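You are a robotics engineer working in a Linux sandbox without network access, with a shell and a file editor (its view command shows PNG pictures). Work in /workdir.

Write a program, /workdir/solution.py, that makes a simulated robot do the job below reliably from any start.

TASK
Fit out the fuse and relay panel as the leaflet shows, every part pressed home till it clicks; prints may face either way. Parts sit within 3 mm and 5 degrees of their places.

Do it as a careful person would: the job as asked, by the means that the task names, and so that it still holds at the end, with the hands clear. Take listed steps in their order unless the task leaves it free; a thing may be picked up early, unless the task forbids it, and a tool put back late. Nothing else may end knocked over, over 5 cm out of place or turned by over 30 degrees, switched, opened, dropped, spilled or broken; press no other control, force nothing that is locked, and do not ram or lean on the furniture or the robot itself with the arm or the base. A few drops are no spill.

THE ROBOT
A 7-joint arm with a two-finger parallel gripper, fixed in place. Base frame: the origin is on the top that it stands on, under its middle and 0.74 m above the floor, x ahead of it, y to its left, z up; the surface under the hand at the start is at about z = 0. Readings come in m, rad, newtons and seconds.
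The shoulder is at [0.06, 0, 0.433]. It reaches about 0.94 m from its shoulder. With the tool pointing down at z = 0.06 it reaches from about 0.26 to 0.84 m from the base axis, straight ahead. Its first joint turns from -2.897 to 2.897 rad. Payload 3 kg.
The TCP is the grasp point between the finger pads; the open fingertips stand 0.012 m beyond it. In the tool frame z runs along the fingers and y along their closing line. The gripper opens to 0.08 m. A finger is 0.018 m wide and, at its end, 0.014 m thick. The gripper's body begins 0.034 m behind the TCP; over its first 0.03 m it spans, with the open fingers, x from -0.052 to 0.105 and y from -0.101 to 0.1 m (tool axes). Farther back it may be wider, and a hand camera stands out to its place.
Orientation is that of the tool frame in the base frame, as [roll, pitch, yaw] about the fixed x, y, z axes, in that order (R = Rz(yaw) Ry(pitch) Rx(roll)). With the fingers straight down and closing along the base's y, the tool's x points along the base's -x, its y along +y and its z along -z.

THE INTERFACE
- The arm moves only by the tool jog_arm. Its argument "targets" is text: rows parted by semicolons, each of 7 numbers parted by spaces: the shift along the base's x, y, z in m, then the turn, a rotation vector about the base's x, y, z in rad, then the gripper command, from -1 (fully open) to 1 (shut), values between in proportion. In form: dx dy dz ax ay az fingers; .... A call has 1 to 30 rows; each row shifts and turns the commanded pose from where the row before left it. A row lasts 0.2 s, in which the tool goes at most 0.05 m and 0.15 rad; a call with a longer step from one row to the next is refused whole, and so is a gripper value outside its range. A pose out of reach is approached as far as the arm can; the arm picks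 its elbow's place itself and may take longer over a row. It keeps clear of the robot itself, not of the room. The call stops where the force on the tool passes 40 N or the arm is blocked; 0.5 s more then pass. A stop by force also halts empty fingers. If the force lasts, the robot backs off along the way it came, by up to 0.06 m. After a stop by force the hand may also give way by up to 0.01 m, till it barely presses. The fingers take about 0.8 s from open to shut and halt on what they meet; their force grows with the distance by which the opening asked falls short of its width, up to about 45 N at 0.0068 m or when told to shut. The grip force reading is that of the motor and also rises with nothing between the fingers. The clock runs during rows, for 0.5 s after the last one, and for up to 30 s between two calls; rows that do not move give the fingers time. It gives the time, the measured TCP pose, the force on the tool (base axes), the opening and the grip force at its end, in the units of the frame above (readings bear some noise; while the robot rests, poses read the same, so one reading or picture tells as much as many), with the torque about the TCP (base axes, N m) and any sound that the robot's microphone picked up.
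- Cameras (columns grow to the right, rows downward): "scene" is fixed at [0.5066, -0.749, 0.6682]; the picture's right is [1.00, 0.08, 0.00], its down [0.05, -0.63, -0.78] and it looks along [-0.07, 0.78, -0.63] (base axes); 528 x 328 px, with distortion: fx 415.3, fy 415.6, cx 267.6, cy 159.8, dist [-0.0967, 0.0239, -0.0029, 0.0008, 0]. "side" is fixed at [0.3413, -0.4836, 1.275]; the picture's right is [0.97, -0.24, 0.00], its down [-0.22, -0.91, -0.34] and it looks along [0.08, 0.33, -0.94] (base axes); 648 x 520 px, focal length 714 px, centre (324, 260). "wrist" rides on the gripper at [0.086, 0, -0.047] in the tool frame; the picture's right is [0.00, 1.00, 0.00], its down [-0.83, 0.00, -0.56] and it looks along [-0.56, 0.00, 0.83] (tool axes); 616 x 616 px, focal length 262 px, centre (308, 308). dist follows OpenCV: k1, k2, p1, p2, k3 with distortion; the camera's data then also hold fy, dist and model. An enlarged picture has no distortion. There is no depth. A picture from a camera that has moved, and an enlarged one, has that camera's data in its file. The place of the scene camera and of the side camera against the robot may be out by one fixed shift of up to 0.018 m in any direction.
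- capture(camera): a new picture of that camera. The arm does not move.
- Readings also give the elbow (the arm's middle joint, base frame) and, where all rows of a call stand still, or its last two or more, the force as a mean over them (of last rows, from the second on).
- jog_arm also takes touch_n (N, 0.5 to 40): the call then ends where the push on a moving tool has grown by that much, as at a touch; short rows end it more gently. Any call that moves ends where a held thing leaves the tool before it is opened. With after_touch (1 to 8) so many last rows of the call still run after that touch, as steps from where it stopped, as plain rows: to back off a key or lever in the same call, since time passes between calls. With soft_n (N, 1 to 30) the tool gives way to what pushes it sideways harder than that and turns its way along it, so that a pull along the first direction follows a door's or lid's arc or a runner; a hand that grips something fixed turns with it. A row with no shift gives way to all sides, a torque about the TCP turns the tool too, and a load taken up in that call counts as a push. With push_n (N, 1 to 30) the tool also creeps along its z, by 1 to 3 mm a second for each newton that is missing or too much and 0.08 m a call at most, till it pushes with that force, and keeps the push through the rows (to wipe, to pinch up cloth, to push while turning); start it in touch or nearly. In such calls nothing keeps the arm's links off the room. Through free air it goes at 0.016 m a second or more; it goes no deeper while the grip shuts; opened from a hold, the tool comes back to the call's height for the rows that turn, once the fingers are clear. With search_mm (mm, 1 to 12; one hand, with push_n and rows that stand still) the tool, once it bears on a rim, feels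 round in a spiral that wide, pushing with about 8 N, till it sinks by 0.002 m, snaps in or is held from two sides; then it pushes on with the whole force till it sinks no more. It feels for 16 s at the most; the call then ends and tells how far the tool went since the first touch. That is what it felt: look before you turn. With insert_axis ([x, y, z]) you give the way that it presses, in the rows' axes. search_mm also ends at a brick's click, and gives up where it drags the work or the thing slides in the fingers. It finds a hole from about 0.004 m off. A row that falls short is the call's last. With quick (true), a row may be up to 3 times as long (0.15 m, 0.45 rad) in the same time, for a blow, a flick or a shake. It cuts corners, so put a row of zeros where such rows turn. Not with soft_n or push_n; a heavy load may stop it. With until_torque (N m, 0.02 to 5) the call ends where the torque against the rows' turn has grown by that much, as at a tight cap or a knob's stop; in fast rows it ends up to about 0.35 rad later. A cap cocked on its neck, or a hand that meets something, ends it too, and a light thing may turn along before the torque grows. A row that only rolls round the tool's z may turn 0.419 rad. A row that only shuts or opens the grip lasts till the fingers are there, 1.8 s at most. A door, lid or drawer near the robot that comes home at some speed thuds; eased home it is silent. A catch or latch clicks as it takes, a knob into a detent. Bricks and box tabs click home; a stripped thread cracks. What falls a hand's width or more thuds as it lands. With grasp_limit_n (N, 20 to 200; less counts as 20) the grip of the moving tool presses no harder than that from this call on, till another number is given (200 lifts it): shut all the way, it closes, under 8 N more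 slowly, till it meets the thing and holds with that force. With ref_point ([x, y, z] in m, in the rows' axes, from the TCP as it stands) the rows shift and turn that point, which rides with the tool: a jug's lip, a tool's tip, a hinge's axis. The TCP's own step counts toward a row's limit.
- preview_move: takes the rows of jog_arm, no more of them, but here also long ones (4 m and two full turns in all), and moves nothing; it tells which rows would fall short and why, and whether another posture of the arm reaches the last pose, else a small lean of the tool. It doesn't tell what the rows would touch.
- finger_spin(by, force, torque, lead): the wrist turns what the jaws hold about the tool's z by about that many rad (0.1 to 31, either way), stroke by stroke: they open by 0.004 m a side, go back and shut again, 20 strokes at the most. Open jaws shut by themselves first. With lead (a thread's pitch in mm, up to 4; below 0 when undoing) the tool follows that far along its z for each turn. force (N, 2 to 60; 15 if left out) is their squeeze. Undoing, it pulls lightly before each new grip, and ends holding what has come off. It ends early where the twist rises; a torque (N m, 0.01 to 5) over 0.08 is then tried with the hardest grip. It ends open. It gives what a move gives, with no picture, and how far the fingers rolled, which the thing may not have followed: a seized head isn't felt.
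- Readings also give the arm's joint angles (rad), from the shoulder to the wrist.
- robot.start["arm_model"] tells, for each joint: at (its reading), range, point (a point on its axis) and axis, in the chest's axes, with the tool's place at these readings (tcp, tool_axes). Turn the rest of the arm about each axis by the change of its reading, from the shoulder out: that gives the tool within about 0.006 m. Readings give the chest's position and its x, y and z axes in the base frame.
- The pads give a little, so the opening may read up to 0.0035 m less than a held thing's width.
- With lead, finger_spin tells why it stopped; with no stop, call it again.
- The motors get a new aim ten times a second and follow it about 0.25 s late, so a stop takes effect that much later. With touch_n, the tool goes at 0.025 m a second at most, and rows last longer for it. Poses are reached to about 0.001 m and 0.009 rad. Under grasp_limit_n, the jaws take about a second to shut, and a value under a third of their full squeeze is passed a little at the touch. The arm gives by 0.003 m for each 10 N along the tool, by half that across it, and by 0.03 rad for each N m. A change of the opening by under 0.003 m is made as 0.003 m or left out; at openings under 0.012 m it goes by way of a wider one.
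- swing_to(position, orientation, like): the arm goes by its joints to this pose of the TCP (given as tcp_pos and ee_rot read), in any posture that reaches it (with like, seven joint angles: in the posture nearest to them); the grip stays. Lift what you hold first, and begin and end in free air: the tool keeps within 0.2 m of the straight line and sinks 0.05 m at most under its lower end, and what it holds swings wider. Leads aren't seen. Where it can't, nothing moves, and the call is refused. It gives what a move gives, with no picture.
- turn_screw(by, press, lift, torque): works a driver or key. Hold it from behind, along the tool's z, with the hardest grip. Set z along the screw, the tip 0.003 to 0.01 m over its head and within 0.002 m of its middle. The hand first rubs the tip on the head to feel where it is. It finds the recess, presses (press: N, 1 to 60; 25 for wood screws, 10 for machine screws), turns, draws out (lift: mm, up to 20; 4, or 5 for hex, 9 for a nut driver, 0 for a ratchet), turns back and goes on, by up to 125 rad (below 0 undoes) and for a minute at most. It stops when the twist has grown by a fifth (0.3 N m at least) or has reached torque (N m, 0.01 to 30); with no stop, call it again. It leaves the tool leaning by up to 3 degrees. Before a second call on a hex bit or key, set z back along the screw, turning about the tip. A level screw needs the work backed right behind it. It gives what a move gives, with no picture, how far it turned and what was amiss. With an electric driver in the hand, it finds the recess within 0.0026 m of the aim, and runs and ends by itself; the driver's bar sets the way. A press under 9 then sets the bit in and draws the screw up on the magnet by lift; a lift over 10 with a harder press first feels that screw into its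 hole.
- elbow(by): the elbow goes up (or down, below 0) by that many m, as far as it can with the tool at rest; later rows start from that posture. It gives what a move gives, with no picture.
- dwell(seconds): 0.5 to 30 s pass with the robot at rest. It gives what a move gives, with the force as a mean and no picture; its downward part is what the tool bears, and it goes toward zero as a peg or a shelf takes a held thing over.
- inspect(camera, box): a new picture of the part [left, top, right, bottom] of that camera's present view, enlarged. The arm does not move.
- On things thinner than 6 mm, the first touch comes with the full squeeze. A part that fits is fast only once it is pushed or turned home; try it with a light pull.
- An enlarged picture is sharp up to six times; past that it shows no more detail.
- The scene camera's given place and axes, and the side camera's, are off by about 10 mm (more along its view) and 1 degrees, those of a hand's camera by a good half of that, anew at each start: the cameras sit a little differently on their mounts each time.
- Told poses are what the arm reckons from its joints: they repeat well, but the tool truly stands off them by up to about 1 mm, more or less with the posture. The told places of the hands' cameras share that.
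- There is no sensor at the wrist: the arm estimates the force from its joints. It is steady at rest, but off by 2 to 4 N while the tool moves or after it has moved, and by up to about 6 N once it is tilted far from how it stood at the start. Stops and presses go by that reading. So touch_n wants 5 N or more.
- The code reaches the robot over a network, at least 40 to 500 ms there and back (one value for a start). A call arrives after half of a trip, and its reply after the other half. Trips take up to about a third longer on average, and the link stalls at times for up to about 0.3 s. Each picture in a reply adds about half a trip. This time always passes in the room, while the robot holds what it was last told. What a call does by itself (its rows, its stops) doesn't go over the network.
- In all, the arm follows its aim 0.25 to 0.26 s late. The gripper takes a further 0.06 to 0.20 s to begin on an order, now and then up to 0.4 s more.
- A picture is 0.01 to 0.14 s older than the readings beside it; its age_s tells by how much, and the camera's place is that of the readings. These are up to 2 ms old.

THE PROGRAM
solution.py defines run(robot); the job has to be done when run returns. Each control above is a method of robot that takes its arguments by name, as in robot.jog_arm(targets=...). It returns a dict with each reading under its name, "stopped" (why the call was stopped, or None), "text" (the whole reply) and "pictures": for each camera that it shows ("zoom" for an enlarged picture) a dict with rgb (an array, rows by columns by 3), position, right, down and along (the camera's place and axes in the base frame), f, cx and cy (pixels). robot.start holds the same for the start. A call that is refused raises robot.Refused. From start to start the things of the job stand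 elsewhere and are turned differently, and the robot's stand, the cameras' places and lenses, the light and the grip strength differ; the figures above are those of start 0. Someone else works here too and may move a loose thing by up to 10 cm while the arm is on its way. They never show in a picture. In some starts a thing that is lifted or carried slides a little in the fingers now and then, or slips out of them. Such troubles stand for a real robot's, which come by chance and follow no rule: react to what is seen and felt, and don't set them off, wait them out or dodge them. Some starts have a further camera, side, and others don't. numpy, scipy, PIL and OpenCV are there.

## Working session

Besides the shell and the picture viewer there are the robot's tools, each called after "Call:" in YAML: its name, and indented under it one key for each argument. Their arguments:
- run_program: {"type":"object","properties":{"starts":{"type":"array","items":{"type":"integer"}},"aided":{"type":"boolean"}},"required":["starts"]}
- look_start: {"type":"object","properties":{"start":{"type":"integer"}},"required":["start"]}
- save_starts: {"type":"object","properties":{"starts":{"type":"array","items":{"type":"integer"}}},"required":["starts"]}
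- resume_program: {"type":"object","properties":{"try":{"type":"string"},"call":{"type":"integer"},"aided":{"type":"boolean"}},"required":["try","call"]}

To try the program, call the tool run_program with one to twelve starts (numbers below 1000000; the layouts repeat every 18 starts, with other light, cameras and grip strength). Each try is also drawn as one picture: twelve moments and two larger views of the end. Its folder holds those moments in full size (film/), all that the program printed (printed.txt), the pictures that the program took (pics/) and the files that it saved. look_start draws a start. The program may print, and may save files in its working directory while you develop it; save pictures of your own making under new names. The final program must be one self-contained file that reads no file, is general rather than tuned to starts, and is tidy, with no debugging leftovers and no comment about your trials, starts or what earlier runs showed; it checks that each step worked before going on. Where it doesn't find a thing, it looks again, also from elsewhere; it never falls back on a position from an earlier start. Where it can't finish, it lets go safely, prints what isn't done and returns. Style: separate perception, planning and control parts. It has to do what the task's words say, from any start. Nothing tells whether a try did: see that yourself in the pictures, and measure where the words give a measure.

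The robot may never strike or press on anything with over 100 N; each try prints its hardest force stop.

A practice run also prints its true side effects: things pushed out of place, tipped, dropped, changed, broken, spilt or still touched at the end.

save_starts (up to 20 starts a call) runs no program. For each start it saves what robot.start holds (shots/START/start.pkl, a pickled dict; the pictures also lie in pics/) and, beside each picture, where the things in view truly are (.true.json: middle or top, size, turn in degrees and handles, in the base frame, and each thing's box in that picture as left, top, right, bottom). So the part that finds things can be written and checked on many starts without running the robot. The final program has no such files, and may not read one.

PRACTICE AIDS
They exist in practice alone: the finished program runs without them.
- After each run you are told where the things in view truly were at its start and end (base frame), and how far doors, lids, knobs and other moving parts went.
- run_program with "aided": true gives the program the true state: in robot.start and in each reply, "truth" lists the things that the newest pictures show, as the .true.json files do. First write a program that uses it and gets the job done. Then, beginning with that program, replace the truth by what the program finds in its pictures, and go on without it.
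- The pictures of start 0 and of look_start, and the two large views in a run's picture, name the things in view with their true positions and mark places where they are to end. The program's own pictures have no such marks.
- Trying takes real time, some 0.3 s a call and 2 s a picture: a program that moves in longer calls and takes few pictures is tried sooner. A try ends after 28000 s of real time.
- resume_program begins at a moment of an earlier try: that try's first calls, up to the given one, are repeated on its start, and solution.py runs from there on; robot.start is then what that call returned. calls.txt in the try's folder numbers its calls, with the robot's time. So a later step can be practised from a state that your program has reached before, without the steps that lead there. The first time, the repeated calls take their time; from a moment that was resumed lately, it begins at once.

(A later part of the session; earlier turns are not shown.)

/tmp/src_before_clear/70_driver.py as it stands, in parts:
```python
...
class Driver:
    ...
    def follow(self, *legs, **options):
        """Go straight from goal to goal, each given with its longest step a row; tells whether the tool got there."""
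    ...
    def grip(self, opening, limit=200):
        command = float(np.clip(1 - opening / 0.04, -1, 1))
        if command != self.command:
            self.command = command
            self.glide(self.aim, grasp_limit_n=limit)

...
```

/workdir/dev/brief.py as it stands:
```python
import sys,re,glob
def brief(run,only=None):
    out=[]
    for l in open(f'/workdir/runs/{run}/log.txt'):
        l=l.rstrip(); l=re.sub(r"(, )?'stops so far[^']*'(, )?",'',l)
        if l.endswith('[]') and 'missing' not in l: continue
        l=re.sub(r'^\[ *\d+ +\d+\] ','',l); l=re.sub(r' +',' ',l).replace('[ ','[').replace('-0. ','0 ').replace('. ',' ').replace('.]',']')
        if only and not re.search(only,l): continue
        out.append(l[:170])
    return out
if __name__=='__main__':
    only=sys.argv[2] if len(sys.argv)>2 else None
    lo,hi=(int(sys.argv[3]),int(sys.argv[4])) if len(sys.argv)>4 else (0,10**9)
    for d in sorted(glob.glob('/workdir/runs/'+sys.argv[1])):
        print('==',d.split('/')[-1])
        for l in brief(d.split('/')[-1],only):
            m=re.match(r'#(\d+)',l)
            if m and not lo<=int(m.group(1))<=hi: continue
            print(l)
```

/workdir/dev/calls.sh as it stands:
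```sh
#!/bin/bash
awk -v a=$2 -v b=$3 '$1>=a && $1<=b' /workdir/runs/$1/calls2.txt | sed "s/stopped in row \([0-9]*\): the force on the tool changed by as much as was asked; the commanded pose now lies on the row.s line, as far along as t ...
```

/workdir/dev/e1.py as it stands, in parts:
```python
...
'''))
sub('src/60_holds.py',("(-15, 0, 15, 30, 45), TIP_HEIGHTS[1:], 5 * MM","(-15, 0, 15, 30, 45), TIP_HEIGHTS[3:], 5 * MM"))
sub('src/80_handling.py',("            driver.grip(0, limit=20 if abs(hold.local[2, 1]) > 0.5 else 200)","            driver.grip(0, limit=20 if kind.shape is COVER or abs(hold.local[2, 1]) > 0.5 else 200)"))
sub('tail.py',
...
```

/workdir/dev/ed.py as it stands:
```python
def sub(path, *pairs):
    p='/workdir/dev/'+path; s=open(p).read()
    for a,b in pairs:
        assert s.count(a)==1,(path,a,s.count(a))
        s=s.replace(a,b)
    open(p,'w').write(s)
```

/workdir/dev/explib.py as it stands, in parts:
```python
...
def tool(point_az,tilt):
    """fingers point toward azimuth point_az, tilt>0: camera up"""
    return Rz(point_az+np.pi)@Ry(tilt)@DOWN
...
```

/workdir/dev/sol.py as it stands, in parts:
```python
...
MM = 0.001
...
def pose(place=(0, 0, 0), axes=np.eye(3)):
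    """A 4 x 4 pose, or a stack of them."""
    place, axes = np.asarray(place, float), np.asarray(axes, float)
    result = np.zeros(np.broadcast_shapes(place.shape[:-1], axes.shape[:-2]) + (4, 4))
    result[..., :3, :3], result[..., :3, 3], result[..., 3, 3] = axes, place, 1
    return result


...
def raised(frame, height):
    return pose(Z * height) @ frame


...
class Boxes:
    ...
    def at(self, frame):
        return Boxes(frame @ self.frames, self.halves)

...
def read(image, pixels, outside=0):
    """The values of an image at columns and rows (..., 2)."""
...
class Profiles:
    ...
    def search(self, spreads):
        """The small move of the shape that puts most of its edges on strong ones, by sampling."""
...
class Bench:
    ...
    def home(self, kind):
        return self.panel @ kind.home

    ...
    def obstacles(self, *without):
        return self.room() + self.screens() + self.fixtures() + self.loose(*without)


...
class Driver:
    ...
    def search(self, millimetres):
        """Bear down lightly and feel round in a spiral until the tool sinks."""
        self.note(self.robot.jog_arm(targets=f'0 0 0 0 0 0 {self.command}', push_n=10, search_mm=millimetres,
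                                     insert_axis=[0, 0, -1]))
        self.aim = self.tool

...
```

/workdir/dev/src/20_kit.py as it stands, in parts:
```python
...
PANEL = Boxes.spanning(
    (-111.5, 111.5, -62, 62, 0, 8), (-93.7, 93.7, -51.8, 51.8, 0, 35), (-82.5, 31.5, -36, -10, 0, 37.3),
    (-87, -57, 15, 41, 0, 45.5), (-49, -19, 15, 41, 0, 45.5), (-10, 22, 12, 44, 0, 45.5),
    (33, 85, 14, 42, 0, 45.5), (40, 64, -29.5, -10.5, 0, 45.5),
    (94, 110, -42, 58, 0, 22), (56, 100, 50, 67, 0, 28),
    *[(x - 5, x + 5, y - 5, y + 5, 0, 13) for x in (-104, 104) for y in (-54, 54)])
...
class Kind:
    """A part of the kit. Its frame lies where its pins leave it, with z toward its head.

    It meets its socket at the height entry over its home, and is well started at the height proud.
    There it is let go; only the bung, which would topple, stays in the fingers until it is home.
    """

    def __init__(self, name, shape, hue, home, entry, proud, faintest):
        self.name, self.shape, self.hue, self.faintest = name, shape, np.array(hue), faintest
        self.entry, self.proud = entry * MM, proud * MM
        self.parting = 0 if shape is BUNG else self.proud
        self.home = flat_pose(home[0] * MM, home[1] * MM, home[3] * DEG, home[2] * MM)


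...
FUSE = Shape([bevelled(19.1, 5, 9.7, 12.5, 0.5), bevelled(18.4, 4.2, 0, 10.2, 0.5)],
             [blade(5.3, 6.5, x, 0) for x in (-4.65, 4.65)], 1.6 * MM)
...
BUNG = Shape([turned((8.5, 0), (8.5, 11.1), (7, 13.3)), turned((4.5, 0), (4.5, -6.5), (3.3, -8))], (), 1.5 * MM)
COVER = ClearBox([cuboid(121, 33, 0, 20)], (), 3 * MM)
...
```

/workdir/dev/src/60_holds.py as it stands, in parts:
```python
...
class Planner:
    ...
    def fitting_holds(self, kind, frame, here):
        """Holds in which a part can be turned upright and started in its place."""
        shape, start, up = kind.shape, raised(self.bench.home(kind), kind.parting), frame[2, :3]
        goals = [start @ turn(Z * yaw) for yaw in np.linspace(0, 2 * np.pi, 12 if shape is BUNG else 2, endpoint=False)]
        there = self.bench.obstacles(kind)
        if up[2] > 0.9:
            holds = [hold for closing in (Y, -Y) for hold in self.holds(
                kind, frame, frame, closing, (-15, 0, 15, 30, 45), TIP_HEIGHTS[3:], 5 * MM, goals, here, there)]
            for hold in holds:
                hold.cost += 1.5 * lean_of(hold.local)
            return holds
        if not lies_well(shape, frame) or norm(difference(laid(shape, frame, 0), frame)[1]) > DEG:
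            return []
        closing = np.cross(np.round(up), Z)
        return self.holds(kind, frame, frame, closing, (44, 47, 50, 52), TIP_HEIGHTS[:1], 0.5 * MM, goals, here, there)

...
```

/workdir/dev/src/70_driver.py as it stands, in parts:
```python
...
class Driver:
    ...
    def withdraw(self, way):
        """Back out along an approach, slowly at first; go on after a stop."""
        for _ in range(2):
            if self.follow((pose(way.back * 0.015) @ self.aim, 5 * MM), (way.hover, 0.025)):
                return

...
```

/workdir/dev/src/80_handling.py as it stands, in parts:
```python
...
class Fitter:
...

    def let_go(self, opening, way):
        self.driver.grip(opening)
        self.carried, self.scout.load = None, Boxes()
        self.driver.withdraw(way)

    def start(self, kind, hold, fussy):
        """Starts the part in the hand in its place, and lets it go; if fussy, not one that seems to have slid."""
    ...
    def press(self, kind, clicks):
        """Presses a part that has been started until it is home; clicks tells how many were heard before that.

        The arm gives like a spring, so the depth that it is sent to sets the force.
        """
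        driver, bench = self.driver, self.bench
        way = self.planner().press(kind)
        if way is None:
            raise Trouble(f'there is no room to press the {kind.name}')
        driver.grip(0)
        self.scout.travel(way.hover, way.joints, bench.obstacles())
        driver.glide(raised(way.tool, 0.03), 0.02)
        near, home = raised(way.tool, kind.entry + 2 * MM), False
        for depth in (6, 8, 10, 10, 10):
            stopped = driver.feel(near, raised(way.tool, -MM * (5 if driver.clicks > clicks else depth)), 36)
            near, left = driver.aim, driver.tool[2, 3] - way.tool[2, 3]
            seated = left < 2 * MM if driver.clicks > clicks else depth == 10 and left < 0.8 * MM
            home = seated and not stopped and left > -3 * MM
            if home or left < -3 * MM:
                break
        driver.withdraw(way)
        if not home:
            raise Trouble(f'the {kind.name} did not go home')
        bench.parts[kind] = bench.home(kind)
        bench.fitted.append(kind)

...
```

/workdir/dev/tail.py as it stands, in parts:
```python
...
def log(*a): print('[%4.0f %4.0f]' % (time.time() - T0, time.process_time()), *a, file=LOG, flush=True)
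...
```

View /tmp/a.png

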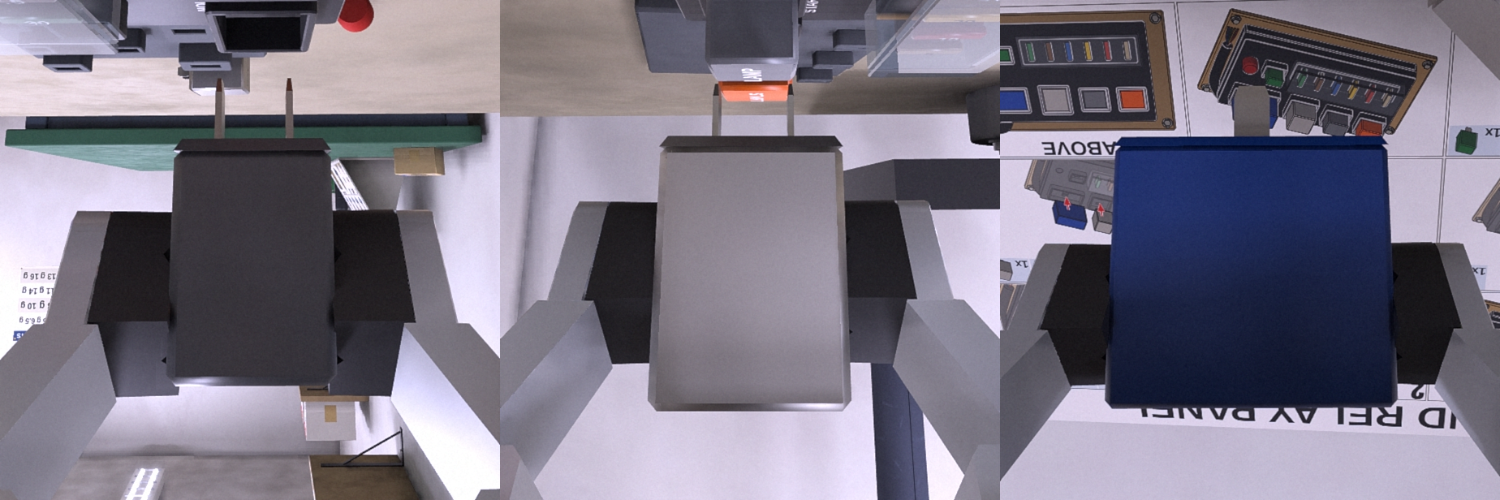

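```bash
cd /workdir; python3 - <<'E'
import glob,re
# releases in which the fingers did not open freely
for d in sorted(glob.glob('runs/0[23]*_start*')):
    try: L=open(d+'/calls2.txt').read().splitlines()
    except: continue
    if d<'runs/026': continue
    n=0
    for i,l in enumerate(L):
        m=re.search(r"'targets': '(\S+ ){6}(\S+) x1', 'grasp_limit_n'.* w (\S+) (\S+) q",l)
        if m:
            c=float(m.group(2)); w=float(m.group(3)); f=float(m.group(4))
            if c<0.99:
                n+=1
                want=(1-c)*0.04
                if f>3 or abs(w-want)>0.001:
                    pm=re.search(r" w (\S+) (\S+) q",L[i-1])
                    print(d,l.split()[0],'want %.1f got %.1f F %.1f'%(want*1000,w*1000,f),'before',pm.groups())
E
```

```text
runs/031_start87 131 want 23.1 got 25.7 F 20.2 before ('0.018', '39.9')
runs/031_start87 658 want 50.0 got 49.0 F 0.0 before ('0.0455', '39.7')
runs/032_start89 758 want 50.0 got 49.0 F 0.0 before ('0.0456', '26.6')
runs/036_start83 522 want 27.0 got 28.1 F 1.9 before ('0.0194', '31.2')
runs/036_start83 551 want 24.0 got 24.8 F 18.9 before ('0.0194', '30.8')
runs/036_start83 906 want 30.0 got 31.0 F 18.7 before ('0.0256', '31.0')
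runs/036_start84 80 want 26.1 got 19.9 F 0.0 before ('0.0179', '33.5')
```

```bash
cd /workdir; python3 - <<'E'
import glob,re
import numpy as np
from scipy.spatial.transform import Rotation as R
rows={}
for d in sorted(glob.glob('runs/0[23]*_start*')):
    if d<'runs/026': continue
    try: C={int(l.split()[0]):l for l in open(d+'/calls2.txt')}
    except: continue
    kind=None
    for l in open(d+'/log.txt'):
        m=re.search(r'#(\d+) take (.*) FIT cost \S+ lean (\S+) closing \[(.*?)\] \[(.*?)\]',l)
        if m: kind=m.group(2); desc=m.group(3)+' '+''.join('xyz'[i] for i,v in enumerate(m.group(4).split()) if abs(float(v))>0.5)+' '+re.sub(' +',' ',m.group(5))
        m=re.search(r'#(\d+)  enter (.*)',l)
        if m and kind and 'fuse' not in kind and 'bung' not in kind:
            n=int(m.group(1))
            if n not in C: continue
            mm=re.search(r'\} \[(.*?)\] \[(.*?)\]',C[n])
            p=eval(mm.group(1)); e=eval(mm.group(2)); A=R.from_euler('xyz',e).as_matrix()
            tip=p[2]+0.012*A[2,2]-0.009*abs(A[2,0])
            rows.setdefault(kind,[]).append('%s %s tip %.1f | %s'%(d[5:],desc,tip*1000-45.5,re.sub(' +',' ',m.group(2))[-75:]))
for k in ('flasher unit','lamp relay'):
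    print(k); print('\n'.join(rows[k]))
E
```

```text
flasher unit
026_start1 52->38 y -2.3 0. 21.5 tip -0.4 | [ 0.1 -0.3 -1.2] F7
026_start2 52->38 y -2.3 0. 21.5 tip -0.5 | ![-0.7 0. 4.1] F0 S[ 0.9 1.5 -2. ] F-1 [ 0.8 1.5 -2. ] F4
026_start4 52->38 y -2.3 0. 21.5 tip -0.5 | ![-0.3 0.2 3.3] F-1 S[-0. 0.3 -1.1] F2 [-0. 0.3 -1.2] F7
026_start6 47->43 y -2.6 0. 21.5 tip -0.7 | ![0. 0.1 3.2] F-1 S[-0.3 1.5 -0.9] F1 [-0.3 1.4 -1. ] F10
026_start7 52->38 y -2.3 0. 21.5 tip 0.2 | [ 0.1 0. -1.2] F7
027_start54 52->38 y -2.3 0. 21.5 tip -0.2 | ![-1. 0.2 5.1] F1 S[-0.7 1. -1.1] F1 [-0.9 1. -1.1] F7
027_start59 44->46 y -2.7 0. 25.  tip 1.0 |  S[0.8 1.3 4.8] F-2 ![0.7 1. 4.6] F-2 S[-0.3 0. -4.2] F0 [-0.3 0. -4.2] F-1
027_start62 52->38 y -2.3 0. 21.5 tip -0.2 | [-0.5 0.2 -1. ] F8
027_start63 52->38 y -2.3 0. 21.5 tip -1.0 | ![-0.2 -0. 3.6] F0 S[-0.1 -0. -1.7] F1 [-0.1 -0.1 -1.7] F6
027_start64 52->38 y -2.3 0. 21.5 tip -0.2 | [-0.5 0.1 -0.5] F5
027_start65 52->38 y -2.3 0. 21.5 tip -0.7 | [-0.5 -0. -1.2] F7
028_start66 52->38 y -2.3 0. 21.5 tip -0.4 | ![-0.5 0.2 3.4] F2 S[-0.9 0.1 -0.7] F2 [-0.9 0.2 -0.7] F11
028_start67 44->46 y -2.7 0. 25.  tip 0.6 | ![-1.1 0.1 4.9] F0 S[-2.3 0. -3.6] F2 [-2.2 0. -3.6] F1
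028_start68 0->0 y -2. 0. 22. tip 3.5 | [ 0.1 0.2 -2.7] F-0
028_start69 44->46 y -2.7 0. 38.  tip 13.9 | ![-0.4 0.3 4.3] F1 S[-2.2 0.7 -4.2] F2 [-2.2 0.9 -4.1] F0
028_start70 52->38 y -2.3 0. 21.5 tip -0.2 | [-0.5 -0. -1.4] F8
028_start71 52->38 y -2.3 0. 21.5 tip -0.3 | ![-0.6 -0.4 4. ] F2 S[-0.5 -0.8 -0.9] F3 [-0.5 -0.7 -0.9] F12
031_start68 52->38 y -2.3 0. 21.5 tip -0.6 | [ 0.1 0.5 -1.4] F9
031_start70 52->38 y -2.3 0. 21.5 tip -0.4 | ![-0.8 0.3 3.7] F2 S[-1.6 1. -1.8] F3 [-1.6 0.8 -1.9] F9
031_start71 44->46 y -2.7 0. 25.  tip -0.3 | ![-0.8 -0.2 3.7] F1 S[-1.5 0.2 -3.8] F3 [-1.7 0.1 -3.8] F3
031_start85 44->46 y -2.7 0. 25.  tip -0.2 | ![-0.6 -0.1 3.9] F2 S[-0.9 -1. -4. ] F3 [-0.9 -1. -4. ] F2
031_start87 52->38 y -2.3 0. 21.5 tip -0.2 | [-0.3 -0. -0.2] F10
031_start89 52->38 y -2.3 0. 21.5 tip -0.5 | ![-0.3 0.2 3.9] F3 S[ 1.1 0.1 -1.7] F3 [ 1.1 0.1 -1.8] F9
032_start70 52->38 y -2.3 0. 21.5 tip -0.1 | [-0.5 0.2 -1.1] F8
032_start72 52->38 y -2.3 0. 21.5 tip -0.8 | ![-0.3 -0.5 3.1] F2 S[-0.5 -1.6 -1.5] F2 [-0.6 -1.5 -1.5] F6
032_start73 52->38 y -2.3 0. 21.5 tip 0.1 | ![-0.6 -0.2 3.4] F1 S[-0.3 -0. -1. ] F0 [-0.3 0.1 -1.1] F6
032_start74 52->38 y -2.3 0. 21.5 tip -0.1 | ![-0.2 0. 3.8] F0 S[-1.5 0.3 -0.6] F2 [-1.6 0.2 -0.6] F11
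032_start75 52->38 y -2.3 0. 21.5 tip -0.6 | ![-0.5 0.1 3.6] F-2 S[-0.4 0.1 -0.7] F-0 [-0.9 0.2 -0.8] F8
032_start89 44->46 x  0. 2.7 38.5 tip 14.7 | ![-0.7 -0.1 4.7] F4 S[ 0.4 -0.4 -3.8] F4 [ 0.4 -0.4 -3.7] F3
036_start105 52->38 y -2.3 0. 21.5 tip -1.0 | [ 0.2 0. -2.7] F4
036_start78 52->38 y -2.3 0. 21.5 tip -0.1 | [-0.5 0.4 -1.6] F7
036_start79 52->38 y -2.3 0. 21.5 tip -0.2 | [-0.5 0.3 -1. ] F8
036_start80 52->38 y -2.3 0. 21.5 tip -0.5 | [-0.5 -0. -1.2] F8
036_start81 52->38 y -2.3 0. 21.5 tip -0.1 | ![-0.5 0.1 3.5] F1 S[-0.8 -0. -1.2] F3 [-0.9 -0.1 -1.2] F9
036_start82 52->38 y -2.3 0. 21.5 tip -0.3 | [-0.5 -0.1 -1.5] F7
036_start83 52->38 y -2.3 0. 21.5 tip -0.2 | [ 0. -0.4 -2.2] F2
036_start84 52->38 y -2.3 0. 21.5 tip -0.4 | [-0.3 -0.1 -0.7] F7
lamp relay
026_start1 44->46 x  0. 5.7 38.5 tip 17.7 | [-1.8 0.6 -0.4] F9
026_start2 44->46 x  0. 5.7 38.5 tip 18.3 | [-1. -0.6 -0.3] F9
026_start3 44->46 x  0. 5.7 38.5 tip 15.8 | ![-0.7 -0.4 4.1] F0 S[-1.1 0.3 -2.2] F1 [-1.2 0.3 -2.2] F4
026_start4 44->46 x  0. 5.7 38.5 tip 18.2 | [-2.1 -0.2 -0.2] F8
026_start6 44->46 x  0. 5.7 38.5 tip 17.3 | [-1.4 -0.1 -1. ] F9
026_start7 44->46 x  0. 5.7 38.5 tip 17.9 | [-0.2 -0.5 -0.7] F7
027_start54 44->46 x  0. 5.7 38.5 tip 17.6 | [-1.2 0.6 0.1] F9
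027_start59 44->46 x  0. 5.7 38.5 tip 16.8 | ![-0. 0.1 3.6] F1 S[-1.7 1.7 -1.7] F-0 [-1.7 1.7 -1.7] F6
027_start62 44->46 x  0. 5.7 38.5 tip 18.0 | [ 0.2 -1. -0.2] F7
027_start63 44->46 x  0. 5.7 38.5 tip 17.2 | [ 0.1 -0.3 -0.6] F10
027_start64 44->46 x  0. 5.7 38.5 tip 16.1 | ![-0.4 0.6 4.1] F-1 S[-0.2 -0.7 -1.4] F-2 [-0.2 -0.7 -1.4] F3
027_start65 44->46 x  0. 5.7 38.5 tip 18.3 | [-0. -0.8 -0.1] F11
028_start66 44->46 x  0. 5.7 38.5 tip 16.5 | ![-0.8 0.5 4.2] F2 S[-0.3 -1.7 -1.4] F1 [-0.4 -1.6 -1.4] F7
028_start67 44->46 x  0. 5.7 38.5 tip 17.2 | ![-0.4 0.7 5.4] F1 S[-0.3 0.5 0.3] F0 [-0.9 0.8 0. ] F12
028_start69 44->46 x  0. 5.7 38.5 tip 18.9 | [-1. -0.3 -0.1] F9
028_start70 44->46 x  0. 5.7 38.5 tip 16.5 | ![-1.5 -0.3 2.5] F1 S[-1.3 -1.4 -1.9] F2 [-1.3 -1.4 -1.9] F9
028_start71 44->46 x  0. 5.7 38.5 tip 16.2 | ![-0.3 0.8 3.8] F3 S[ 0.5 -0.2 -2.1] F1 [ 0.4 -0.1 -2.1] F5
031_start68 44->46 x  0. 5.7 38.5 tip 17.1 | ![0.3 0.1 3.1] F2 S[ 1.8 -0.5 -1.8] F-2 [ 1.8 -0.5 -1.8] F4
031_start70 44->46 x  0. 5.7 38.5 tip 17.8 | [-0.1 -0.4 -0.4] F10
031_start71 44->46 x  0. 5.7 38.5 tip 17.2 | [-1.1 0.8 -1. ] F11
031_start85 44->46 x  0. 5.7 38.5 tip 17.8 | [-1.5 0.2 -0.3] F7
031_start87 44->46 x  0. 5.7 38.5 tip 17.5 | [-1.9 -0.4 -0.5] F8
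031_start89 44->46 x  0. 5.7 38.5 tip 16.4 | ![-0.7 -0.1 3.4] F3 S[ 0. -0. -1.8] F2 [ 0. -0. -1.8] F5
032_start70 44->46 x  0. 5.7 38.5 tip 16.3 | ![-0.4 -0.6 3.1] F2 S[ 0.1 -1.5 -2.2] F4 [ 0.1 -1.5 -2.2] F6
032_start72 44->46 x  0. 5.7 38.5 tip 18.0 | ![-3.1 0.1 2.4] F1 S[-4.8 -2. 1.2] F10 [-8.1 -1.9 -0.1] F20
032_start72 44->46 x  0. 5.7 38.5 tip 18.0 | [-2.4 -0.1 1.6] F13 S[-3.6 -0.5 0.4] F10 [-4.8 -0.3 0. ] F19
032_start72 44->46 x  0. 5.7 38.5 tip 18.4 | [ 0.4 -0.4 0. ] F8
032_start73 44->46 x  0. 5.7 38.5 tip 15.6 | ![-0.3 -0.2 4.7] F0 S[ 0.8 -1.4 -2.4] F2 [ 0.8 -1.3 -2.4] F5
032_start74 44->46 x  0. 5.7 38.5 tip 17.9 | [-1.8 -0.5 -0.6] F5
032_start75 44->46 x  0. 5.7 38.5 tip 18.2 | [-0.8 0.4 0.1] F6
032_start89 44->46 x  0. 5.7 38.5 tip 16.9 | [-1. 0.1 -0.9] F12
035_start63 52->38 y  3.3 0. 21.5 tip 0.2 | [ 0.2 0.1 -0.3] F9
035_start72 50->40 y -3.4 0. 21.5 tip -0.6 | ![-0.3 0.3 3.8] F1 S[ 0.3 0.4 -1.9] F1 [ 0.2 0.5 -1.9] F6
035_start75 47->43 y -3.6 0. 21.5 tip 0.7 | [ 0. 0.1 -0.2] F8
035_start76 52->38 y -3.3 0. 21.5 tip -0.5 | ![-0.6 0.1 3.8] F3 S[-1. 0.8 -0.4] F0 [-1.1 0.8 -0.4] F9
035_start77 47->43 y -3.6 0. 21.5 tip 0.0 | ![-0.4 -0.3 4.1] F1 S[-0.8 0.3 -1. ] F1 [-0.9 0.3 -1.1] F6
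035_start85 52->38 y -3.3 0. 21.5 tip -0.3 | [ 0.2 0.3 -0.5] F9
036_start105 52->38 y -3.3 0. 21.5 tip 1.2 | [-0.4 -0.2 -0.4] F8
036_start78 52->38 y -3.3 0. 21.5 tip 0.2 | [-0.3 0.3 2.9] F14 S[-0.8 -1.4 -0.7] F-1 [-0.8 -1.4 -0.8] F7
036_start79 52->38 y -3.3 0. 21.5 tip 1.0 | [ 0.3 -0.2 -0.2] F10
036_start80 44->46 y -3.7 0. 21.  tip -0.0 | [ 0.2 0.8 -0.8] F9
036_start81 50->40 y  3.4 0. 21.5 tip -0.3 | ![ 0.4 -0.1 3. ] F-3 S[ 0.2 -0.9 -1.4] F-1 [ 0.2 -0.9 -1.4] F4
036_start82 52->38 y -3.3 0. 21.5 tip -0.3 | ![0.4 0.1 4.1] F0 S[-0.6 0.5 -1.7] F0 [-0.6 0.5 -1.7] F5
036_start83 52->38 y  3.3 0. 21.5 tip -1.7 | ![-0.1 0.6 2.7] F3 S[-1.2 -0.4 -2.8] F0 [-1.2 -0.4 -2.8] F2
036_start83 44->46 x  0. 5.7 38.5 tip 18.2 | [ 0.6 -0.6 -0.8] F8
036_start84 44->46 y -3.7 0. 21.  tip -0.0 | ![ 0. -0. 4.6] F-3 S[ 0.4 0.9 -1.3] F-3 [ 0.4 0.9 -1.3] F3
```

```bash
cd /workdir; cat > dev/t_tips.py <<'E'
import glob,re,sys
import numpy as np
from scipy.spatial.transform import Rotation as R
rows={}
for d in sorted(sum((glob.glob('/workdir/runs/'+g) for g in sys.argv[1].split(',')),[])):
    try: C={int(l.split()[0]):l for l in open(d+'/calls2.txt')}
    except: continue
    kind=None
    for l in open(d+'/log.txt'):
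        m=re.search(r'#(\d+) take (.*) FIT cost \S+ lean (\S+) closing \[(.*?)\] \[(.*?)\]',l)
        if m: kind=m.group(2); desc=''.join('xyz'[i] for i,v in enumerate(m.group(4).split()) if abs(float(v))>0.5)+' %.0f'%float(m.group(5).split()[2])
        m=re.search(r'#(\d+)  (enter|push) (.*)',l)
        if m and kind:
            n=int(m.group(1))
            if n not in C: continue
            mm=re.search(r'\} \[(.*?)\] \[(.*?)\]',C[n])
            if not mm: continue
            p=eval(mm.group(1)); e=eval(mm.group(2)); A=R.from_euler('xyz',e).as_matrix()
            tip=p[2]+0.012*A[2,2]-0.009*abs(A[2,0])
            k='fuse' if 'A fuse' in kind else kind
            top=37.3 if k=='fuse' else 35 if 'bung' in k or 'cover' in k else 45.5
            last=re.findall(r'\[(.*?)\] F(-?\d+)',m.group(3))
            if last: rows.setdefault((k,desc,m.group(2)),[]).append((tip*1000-top,float(last[-1][0].split()[2]),float(last[-1][1])))
for k in sorted(rows):
    a=np.array(rows[k]); print(k,len(a),'tip',np.percentile(a[:,0],[0,50,100]).round(1),'depth',np.percentile(a[:,1],[0,50,100]).round(1),'F',np.percentile(a[:,2],[0,50,100]))
E
python3 dev/t_tips.py '032*,035*,036*'
```

```text
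('diode block', 'x 30', 'enter') 10 tip [7.6 8.3 8.8] depth [-2.7 -1.7 -1. ] F [2. 7. 8.]
('diode block', 'x 31', 'enter') 3 tip [8.5 8.5 8.6] depth [-2.7 -2.7 -2. ] F [1. 2. 6.]
('diode block', 'x 32', 'enter') 1 tip [8.2 8.2 8.2] depth [-3.8 -3.8 -3.8] F [4. 4. 4.]
('flasher unit', 'x 38', 'enter') 1 tip [14.7 14.7 14.7] depth [-3.7 -3.7 -3.7] F [3. 3. 3.]
('flasher unit', 'y 22', 'enter') 13 tip [-1.  -0.2  0.1] depth [-2.7 -1.2 -0.6] F [ 2.  7. 11.]
('fuse', 'x 10', 'enter') 3 tip [-3.  -1.3 -0.5] depth [-1.2  0.8  0.8] F [ 3. 11. 13.]
('fuse', 'x 11', 'enter') 1 tip [-0.9 -0.9 -0.9] depth [-0.5 -0.5 -0.5] F [10. 10. 10.]
('fuse', 'x 12', 'enter') 9 tip [-2.8 -0.6 -0.1] depth [-2.   0.2  0.8] F [ 8. 11. 15.]
('fuse', 'x 13', 'enter') 56 tip [-0.6  1.   2.8] depth [-1.8  0.2  0.9] F [ 6. 11. 15.]
('fuse', 'x 14', 'enter') 15 tip [0.4 2.4 4.3] depth [-2.1  0.4  1. ] F [ 1. 11. 14.]
('fuse', 'y 10', 'enter') 1 tip [2.2 2.2 2.2] depth [0.6 0.6 0.6] F [12. 12. 12.]
('fuse cover', 'y 13', 'enter') 1 tip [0.2 0.2 0.2] depth [-1. -1. -1.] F [4. 4. 4.]
('fuse cover', 'y 14', 'enter') 3 tip [1.5 2.3 2.3] depth [-1.1 -0.4 -0.3] F [ 9.  9. 10.]
('fuse cover', 'y 16', 'enter') 9 tip [1.1 5.2 6.1] depth [-1.5 -1.  -0.5] F [5. 7. 9.]
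('fuse cover', 'y 25', 'enter') 1 tip [13.7 13.7 13.7] depth [-1. -1. -1.] F [5. 5. 5.]
('ignition unit', 'x 29', 'enter') 7 tip [4.4 5.  6. ] depth [-4.  -3.5 -3.1] F [-3.  0.  3.]
('ignition unit', 'x 30', 'enter') 5 tip [4.3 5.  5.7] depth [-4.  -4.  -3.8] F [-2. -1.  1.]
('ignition unit', 'x 32', 'enter') 1 tip [8.5 8.5 8.5] depth [-3.4 -3.4 -3.4] F [0. 0. 0.]
('ignition unit', 'y 27', 'enter') 1 tip [3.3 3.3 3.3] depth [-3. -3. -3.] F [0. 0. 0.]
('lamp relay', 'x 38', 'enter') 9 tip [15.6 18.  18.4] depth [-2.4 -0.6  0.1] F [ 5.  8. 20.]
('lamp relay', 'y 21', 'enter') 2 tip [-0. -0. -0.] depth [-1.3 -1.  -0.8] F [3. 6. 9.]
('lamp relay', 'y 22', 'enter') 12 tip [-1.7 -0.1  1.2] depth [-2.8 -0.6 -0.2] F [ 2.   7.5 10. ]
('starter relay', 'x 21', 'enter') 6 tip [-0.7 -0.2  0.8] depth [-1.2 -1.  -0.5] F [ 5.   8.5 11. ]
('starter relay', 'x 22', 'enter') 12 tip [-0.3  0.2  1.1] depth [-1.6 -0.5  0.3] F [ 6.  9. 14.]
('starter relay', 'y 22', 'enter') 2 tip [-0.4  0.1  0.5] depth [-1.4 -0.6  0.3] F [6.  6.5 7. ]
('test port bung', 'x 12', 'enter') 7 tip [-0.8  0.4  1.2] depth [-1.9 -0.1  0.5] F [ 8. 10. 12.]
('test port bung', 'x 16', 'enter') 14 tip [3.8 4.8 6.2] depth [-0.5  0.   1.2] F [ 7. 11. 13.]
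('test port bung', 'x 16', 'push') 14 tip [-0.4  0.3  1.7] depth [-1.  -0.4  0.4] F [ 6.  8. 11.]
```

```bash
cd /workdir; python3 dev/brief.py '036*' 'TROUBLE|passed its|left the tool|DOUBT|CRASH|REFUSED|blocked' | cut -c1-130
```

```text
== 036_start105
== 036_start78
#122 jog_arm ['stopped in row 17: the force on the tool passed its limit at 40 N (the readings are from after the stop); the ']
#125 REFUSED swing_to [-0.41 0.52 0.08 2.29 0.76 0.29 0.93] it found no way there; nothing moved
#126 REFUSED swing_to [-0.61 0.62 -0.01 2.07 -0.03 0.49 1.17] it found no way there; nothing moved
#218 jog_arm ['stopped in row 1: the force on the tool passed its limit at 40 N (the readings are from after the stop); the c']
#268 take TROUBLE the fingers did not close on the 7.5 A fuse
#448 sight TROUBLE the starter relay is not where it was
#575 start TROUBLE the lamp relay slid in the fingers
== 036_start79
#74 jog_arm ['stopped in row 3: the force on the tool passed its limit at 40 N (the readings are from after the stop); the c']
#483 jog_arm ['stopped in row 7: the held thing left the tool; the commanded pose is now the measured one']
#484 take TROUBLE the lamp relay slipped
#506 reach_down TROUBLE the fingers met something beside the lamp relay
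== 036_start80
#78 REFUSED swing_to [-1.35 0.42 -0.13 2.52 0.24 0.22 1.77] it found no way there; nothing moved
#291 jog_arm ['stopped in row 16: the force on the tool passed its limit at 40 N (the readings are from after the stop); the ']
#501 sight TROUBLE the lamp relay is not where it was
== 036_start81
#94 jog_arm ['stopped in row 17: the force on the tool passed its limit at 40 N (the readings are from after the stop); the ']
#131 jog_arm ['stopped in row 5: the held thing left the tool; the commanded pose is now the measured one']
#132 take TROUBLE the 10 A fuse slipped
#152 REFUSED swing_to [-0.6 0.36 0 2.63 0 0.15 1.62] it found no way there; nothing moved
#360 start TROUBLE the 30 A fuse slid in the fingers
#670 sight TROUBLE the diode block is not where it was
#703 jog_arm ['stopped in row 16: the force on the tool passed its limit at 40 N (the readings are from after the stop); the ']
#712 start TROUBLE the diode block slid in the fingers
== 036_start82
#225 jog_arm ['stopped in row 1: the force on the tool passed its limit at 40 N (the readings are from after the stop); the c']
#552 jog_arm ['stopped in row 3: the force on the tool passed its limit at 40 N (the readings are from after the stop); the c']
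== 036_start83
#240 REFUSED swing_to [0.64 0.4 -0.34 2.6 -2.46 -0.21 1.53] it found no way there; nothing moved
#514 start TROUBLE the lamp relay slid in the fingers
#552 jog_arm ['stopped in row 5: the held thing left the tool; the commanded pose is now the measured one']
#559 jog_arm ['stopped in row 15: the force on the tool passed its limit at 42 N (the readings are from after the stop); the ']
#562 jog_arm ['stopped in row 17: the force on the tool passed its limit at 43 N (the readings are from after the stop); the ']
#563 press TROUBLE the lamp relay did not go home
#642 take TROUBLE the fingers did not close on the lamp relay
#717 reach_down TROUBLE the fingers met something beside the lamp relay
#907 jog_arm ['stopped in row 4: the force on the tool passed its limit at 40 N (the readings are from after the stop); the c']
#908 jog_arm ['stopped in row 4: the held thing left the tool; the commanded pose is now the measured one']
#912 jog_arm ['stopped in row 15: the force on the tool passed its limit at 40 N (the readings are from after the stop); the ']
== 036_start84
#80 jog_arm ['stopped in row 1: the force on the tool passed its limit at 40 N (the readings are from after the stop); the c']
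#244 REFUSED swing_to [-1.33 0.5 -0.08 2.36 -0.78 0.22 -1.89] it found no way there; nothing moved
#245 REFUSED swing_to [-1.52 0.57 0 2.18 0 0.39 -2.52] it found no way there; nothing moved
#512 start TROUBLE the lamp relay slid in the fingers
```

```bash
cd /workdir; python3 dev/brief.py '036*' 'held True' | cut -c1-130; python3 dev/brief.py '036*,035*' 'xxxx' >/dev/null; for r in 78 79 80 81 82 83 84 105; do grep -A14 'take lamp relay FIT' runs/036_start$r/log.txt | grep -E 'held' | cut -c13-140; done; for s in "78 121 123" "78 217 219" "79 73 75" "80 290 292" "81 93 95" "81 702 704" "82 224 226" "82 551 553" "84 79 82"; do set -- $s; echo "-- $1"; bash dev/calls.sh 036_start$1 $2 $3 400 | sed 's/ q \[[^]]*\]//' | cut -c1-210; done
```

```text
== 036_start105
== 036_start78
#574 held True [-2.4 0.4 -2.7] [0.6 0.7 0.2] err [-0.1 0.4 0.8] tilt 0/0
== 036_start79
== 036_start80
== 036_start81
#359 held True [0.2 -0.2 -2.4] [-3.7 0 0.1] err [0.6 1 2.6] tilt 0/1
#711 held True [0.2 -1.2 -2.6] [7.4 0.1 0 ] err [0.1 -0.3 2.5] tilt 0/0
== 036_start82
== 036_start83
#513 held True [3.4 0 -2.4] [-0.2 3.1 -0.1] err [-0.8 -0.8 0.8] tilt 0/0
== 036_start84
#511 held True [-1.3 -0.1 -1.3] [0 16 -0.1] err [-0.6 0.4 0.4] tilt 0/0
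#574  held True [-2.4  0.4 -2.7] [0.6 0.7 0.2] err [-0.1  0.4  0.8] tilt 0/0
#607  held False [3.1 0.1 1.8] [ 0.1 -2.4  0.6] err [ 0.1  0.6 -0.7] tilt 0/1
#609 jog_arm ['the tool went since the first touch: [-0.0015, -0.0006, -0.0038]', 'stopped in row 1: it sank and bears again, or
#571  held False [-2.7  0.  -0.8] [-0.1 -3.9  0. ] err [-0.6  1.2 -0.3] tilt 0/0
#534  held False [-1.  -0.  -0.3] [-0.4 -8.9 -0.2] err [-0.8  0.9 -0.5] tilt 0/0
#536 jog_arm ['the tool went since the first touch: [-0.0003, -0.0001, -0.0016]', 'stopped in row 1: it sank and bears again, or
#486  held False [-0.5  0.2 -1.8] [ 0.3 13.5 -0. ] err [-0.5 -0.3  0.3] tilt 0/0
#488 jog_arm ['the tool went since the first touch: [-0.0009, 0.0003, -0.0058]', 'stopped in row 1: it sank and bears again, or 
#513  held True [ 3.4  0.  -2.4] [-0.2  3.1 -0.1] err [-0.8 -0.8  0.8] tilt 0/0
#547  held False [-0.   0.  -1.6] [ -0.2 -11.3  -0.2] err [-0.5 -0.2 -0.4] tilt 0/0
#549 jog_arm ['the tool went since the first touch: [-0.001, -0.0009, -0.0054]', 'stopped in row 1: it sank and bears again, or 
#552 jog_arm ['stopped in row 5: the held thing left the tool; the commanded pose is now the measured one']
#511  held True [-1.3 -0.1 -1.3] [-0.  16.  -0.1] err [-0.6  0.4  0.4] tilt 0/0
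#543  held False [-1.8 -0.1 -2.1] [-0.3  7.3  0. ] err [-0.1  0.5  0.3] tilt 0/0
#545 jog_arm ['the tool went since the first touch: [0.001, -0.0002, -0.0056]', 'stopped in row 1: it sank and bears again, or i
#471  held False [-1.2 -0.  -0.8] [-0.1  5.5  0.2] err [ 1.3 -0.5  0.5] tilt 0/0
-- 78
122 190.4 {'-0.000024 -0.000023 -0.004444 0 0 0.001507 0.347953 x18', 'touch_n': 6} [0.3013, 0.0, 0.0125] [3.141, 0.0, 0.609] F [0.0, 0.1, 0.5] w 0.026 0.0 0 ['FORCE 17']
123 191.9 {'0 0 0 0 0 0 1.000000 x1', 'grasp_limit_n': 20} [0.3014, 0.0, 0.0125] [3.141, 0.0, 0.609] F [0.0, 0.0, 0.5] w 0.0182 18.3 0 []
-- 78
217 365.8 {'0 0 -0.004429 0 0 0 1.000000 x13', 'touch_n': 6} [0.4739, -0.2333, 0.0146] [3.14, -0.264, -2.76] F [0.1, 0.7, -0.2] w 0.0196 39.8 0 ["STOP 13"]
218 366.9 {'0 0 0 0 0 0 0.296900 x1', 'grasp_limit_n': 200} [0.4739, -0.2333, 0.0146] [3.14, -0.264, -2.76] F [-0.1, 0.8, -0.4] w 0.0287 0.0 0 [, 'FORCE 1']
219 368.9 {'0 0 0.005000 0 0 0 0.296900 x7'} [0.4734, -0.233, 0.1258] [3.14, -0.264, -2.76] F [1.5, -0.4, -1.8] w 0.0287 0.1 0 []
-- 79
73 114.5 {'0 0.005000 0 0 0 0 1.000000 x4'} [0.1311, 0.2649, 0.0188] [-3.136, -0.806, -1.888] F [2.9, -4.4, 8.1] w 0.0 21.5 0 []
74 115.8 {'0 0.005000 0 0 0 0 1.000000 x4'} [0.1306, 0.2712, 0.0192] [-3.134, -0.805, -1.89] F [-1.2, -0.9, 1.7] w 0.0 0.0 0 ['FORCE 3']
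75 118.1 {'0.000834 0.002565 0.002605 0 0 0 1.000000 x8'} [0.155, 0.3457, 0.0956] [-3.136, -0.803, -1.888] F [1.1, -1.9, -2.7] w 0.0 0.1 0 []
-- 80
291 579.3 {'0.000006 -0.000018 -0.004444 0 0 0.000114 0.347500 x18', 'touch_n': 6} [0.3654, -0.2766, 0.0147] [-3.14, -0.263, 2.81] F [-1.0, -0.7, 1.7] w 0.0261 0.0 0 ['FORCE 16']
292 580.6 {'0 0 0 0 0 0 1.000000 x1', 'grasp_limit_n': 200} [0.3654, -0.2766, 0.0146] [-3.14, -0.265, 2.81] F [-1.2, -0.6, 1.8] w 0.0182 39.1 0 []
-- 81
94 138.1 {'-0.000059 0.000036 -0.004444 0 0 -0.000370 0.347500 x18', 'touch_n': 6} [0.4785, -0.3604, 0.0152] [3.141, -0.82, -1.229] F [1.7, 2.0, -2.2] w 0.0262 0.1 0 ['FORCE 17']
95 139.1 {'0 0 0 0 0 0 1.000000 x1', 'grasp_limit_n': 200} [0.4785, -0.3604, 0.0151] [3.141, -0.82, -1.229] F [1.8, 2.1, -2.1] w 0.0182 37.4 0 []
-- 81
703 1218.2 {'-0.000025 0.000017 -0.004444 0 0 0.000677 0.375000 x18', 'touch_n': 6} [0.4484, -0.3171, 0.0152] [-3.141, -0.77, -1.683] F [1.9, 4.8, 1.5] w 0.0252 0.0 0 ['FORCE 16']
704 1219.3 {'0 0 0 0 0 0 1.000000 x1', 'grasp_limit_n': 200} [0.4485, -0.3172, 0.0152] [-3.14, -0.77, -1.683] F [2.0, 4.9, 1.5] w 0.0171 37.5 0 []
-- 82
224 378.6 {'0 0 -0.004429 0 0 0 1.000000 x13', 'touch_n': 6} [0.5003, 0.0893, 0.0121] [3.141, 0.0, 1.375] F [0.7, 0.5, 2.2] w 0.018 38.8 0 []
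225 379.6 {'0 0 0 0 0 0 0.347500 x1', 'grasp_limit_n': 200} [0.5004, 0.0893, 0.0122] [-3.14, 0.0, 1.37] F [1.7, -1.0, 1.0] w 0.0262 0.0 0 [, 'FORCE 1']
226 381.7 {'0 0 0.005000 0 0 0 0.347500 x7'} [0.4995, 0.0889, 0.1237] [3.142, 0.0, 1.37] F [1.2, 2.6, -0.1] w 0.0262 0.1 0 []
-- 82
551 955.8 {'0 0 -0.004375 0 0 0 1.000000 x20', 'touch_n': 36} [0.5552, 0.3579, 0.0814] [3.141, 0.003, 0.007] F [-4.0, -2.0, 15.8] w 0.0 27.0 0 []
552 957.0 {'0 0 0 0 0 0 1.000000 x3', 'touch_n': 36} [0.5549, 0.3584, 0.0805] [3.14, 0.003, 0.008] F [0.5, 1.3, 1.3] w 0.0002 0.1 0 ['heard: snap', 'FORCE 3']
553 958.7 {'0 0 0 0 0 0 1.000000 x5', 'touch_n': 36} [0.5552, 0.3579, 0.0804] [-3.142, 0.003, 0.007] F [-5.1, -0.4, 10.7] w 0.0 0.1 0 []
-- 84
79 127.0 {'0 0 -0.004429 0 0 0 1.000000 x13', 'touch_n': 6} [0.1306, -0.5513, 0.0121] [-3.141, 0.0, 2.3] F [-2.6, -0.1, 2.3] w 0.0179 33.5 0 []
80 128.1 {'0 0 0 0 0 0 0.347500 x1', 'grasp_limit_n': 200} [0.1306, -0.5512, 0.0121] [3.14, 0.0, 2.3] F [-3.2, 0.0, -0.6] w 0.0199 0.0 0 [, 'FORCE 1']
81 130.3 {'0 0 0.005000 0 0 0 0.347500 x7'} [0.1297, -0.5511, 0.1235] [3.14, 0.0, 2.3] F [-2.5, 1.1, -2.4] w 0.0261 0.0 0 []
82 132.2 swing_to {} [0.1419, -0.5679, 0.1382] [2.995, 0.007, 2.981] F [-2.1, 0.3, -2.1] w 0.0261 0.0 [-1.53, 0.61, 0.09, 2.0, -0.01, 0.67, -1.28] []
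```

```bash
cd /workdir/dev; cat ed.py; python3 - <<'E'
from ed import sub
sub('src/20_kit.py',
("""    It meets its socket at the height entry over its home, and is well started at the height proud.
    There it is let go; only the bung, which would topple, stays in the fingers until it is home.
""","""    It meets its socket at the height entry over its home, and is well started at the height proud.
    There it is let go; only the bung, which would topple, stays in the fingers until it is home.
    A block may sink farther than that before it bears, taking the fingers with it.
"""),
("""        self.parting = 0 if shape is BUNG else self.proud
""","""        self.parting = 0 if shape is BUNG else self.proud
        self.sinking = 0 if shape in (FUSE, COVER, BUNG) else 3 * MM
"""))
sub('src/60_holds.py',
("""        there = self.bench.obstacles(kind)
""","""        there = self.bench.obstacles(kind) + PANEL.at(raised(self.bench.panel, kind.sinking))
"""))
sub('src/70_driver.py',
("""        for _ in range(2):
            if self.follow((pose(way.back""","""        for _ in range(4):
            if self.follow((pose(way.back"""))
sub('src/80_handling.py',
("""    def let_go(self, opening, way):
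        self.driver.grip(opening)
""","""    def let_go(self, opening, way):
        \"\"\"Opens the fingers, wider if their tips come down round a socket as they part, and backs out.\"\"\"
        self.driver.grip(opening)
        if self.driver.opening > opening + 0.5 * MM:
            self.driver.grip(self.driver.opening + 3 * MM)
"""),
("""            near, left = driver.aim, driver.tool[2, 3] - way.tool[2, 3]
            seated = left < 2 * MM if driver.clicks > clicks else depth == 10 and left < 0.8 * MM
""","""            near, (*aside, left) = driver.aim, driver.tool[:3, 3] - way.tool[:3, 3]
            seated = left < 2 * MM if driver.clicks > clicks else depth == 10 and left < 0 and norm(aside) < 2 * MM
"""))
E
sed -n 1,40p t_lamp.py
```

```text
def sub(path, *pairs):
    p='/workdir/dev/'+path; s=open(p).read()
    for a,b in pairs:
        assert s.count(a)==1,(path,a,s.count(a))
        s=s.replace(a,b)
    open(p,'w').write(s)
from t_plan import *
def one(i):
    start=pickle.load(open(glob.glob(f'/workdir/runs/01[56]_start{i}/survey.pkl')[0],'rb'))['start']; arm=Arm(start); q=np.array(start['joint angles'])
    b=true_bench(i); P=Planner(arm,b,q); s='%2d'%i; t0=time.time()
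    for k in KIT[:8]: b.parts[k]=b.home(k); b.fitted.append(k)
    k=KK['lamp']; s+=' up %s'%b.parts[k][2,:3].round(1)
    for n in range(4):
        h=P.fit(k,True)
        if h: s+=' F %.1f+%.1f+%.1f lean %.0f->%.0f %s'%(h.cost,h.take.cost,h.leave.cost,lean_of(h.tool)/DEG,lean_of(h.leave.tool)/DEG,mm(h.local[:3,3])); break
        h=P.move(k,(0,15))
        if not h: s+=' NONE'; break
        b.parts[k]=h.rest; s+=' M %.1f+%.1f+%.1f ax%d %.0f->%.0f'%(h.cost,h.take.cost,h.leave.cost,np.abs(h.local[:3,1]).argmax(),lean_of(h.tool)/DEG,lean_of(h.leave.tool)/DEG)
    return s+' %.0fs'%(time.time()-t0)
if __name__=='__main__':
    with mp.Pool(2) as p:
        for r in p.imap(one,list(map(int,sys.argv[1:])) or range(18)): print(r,flush=True)
```

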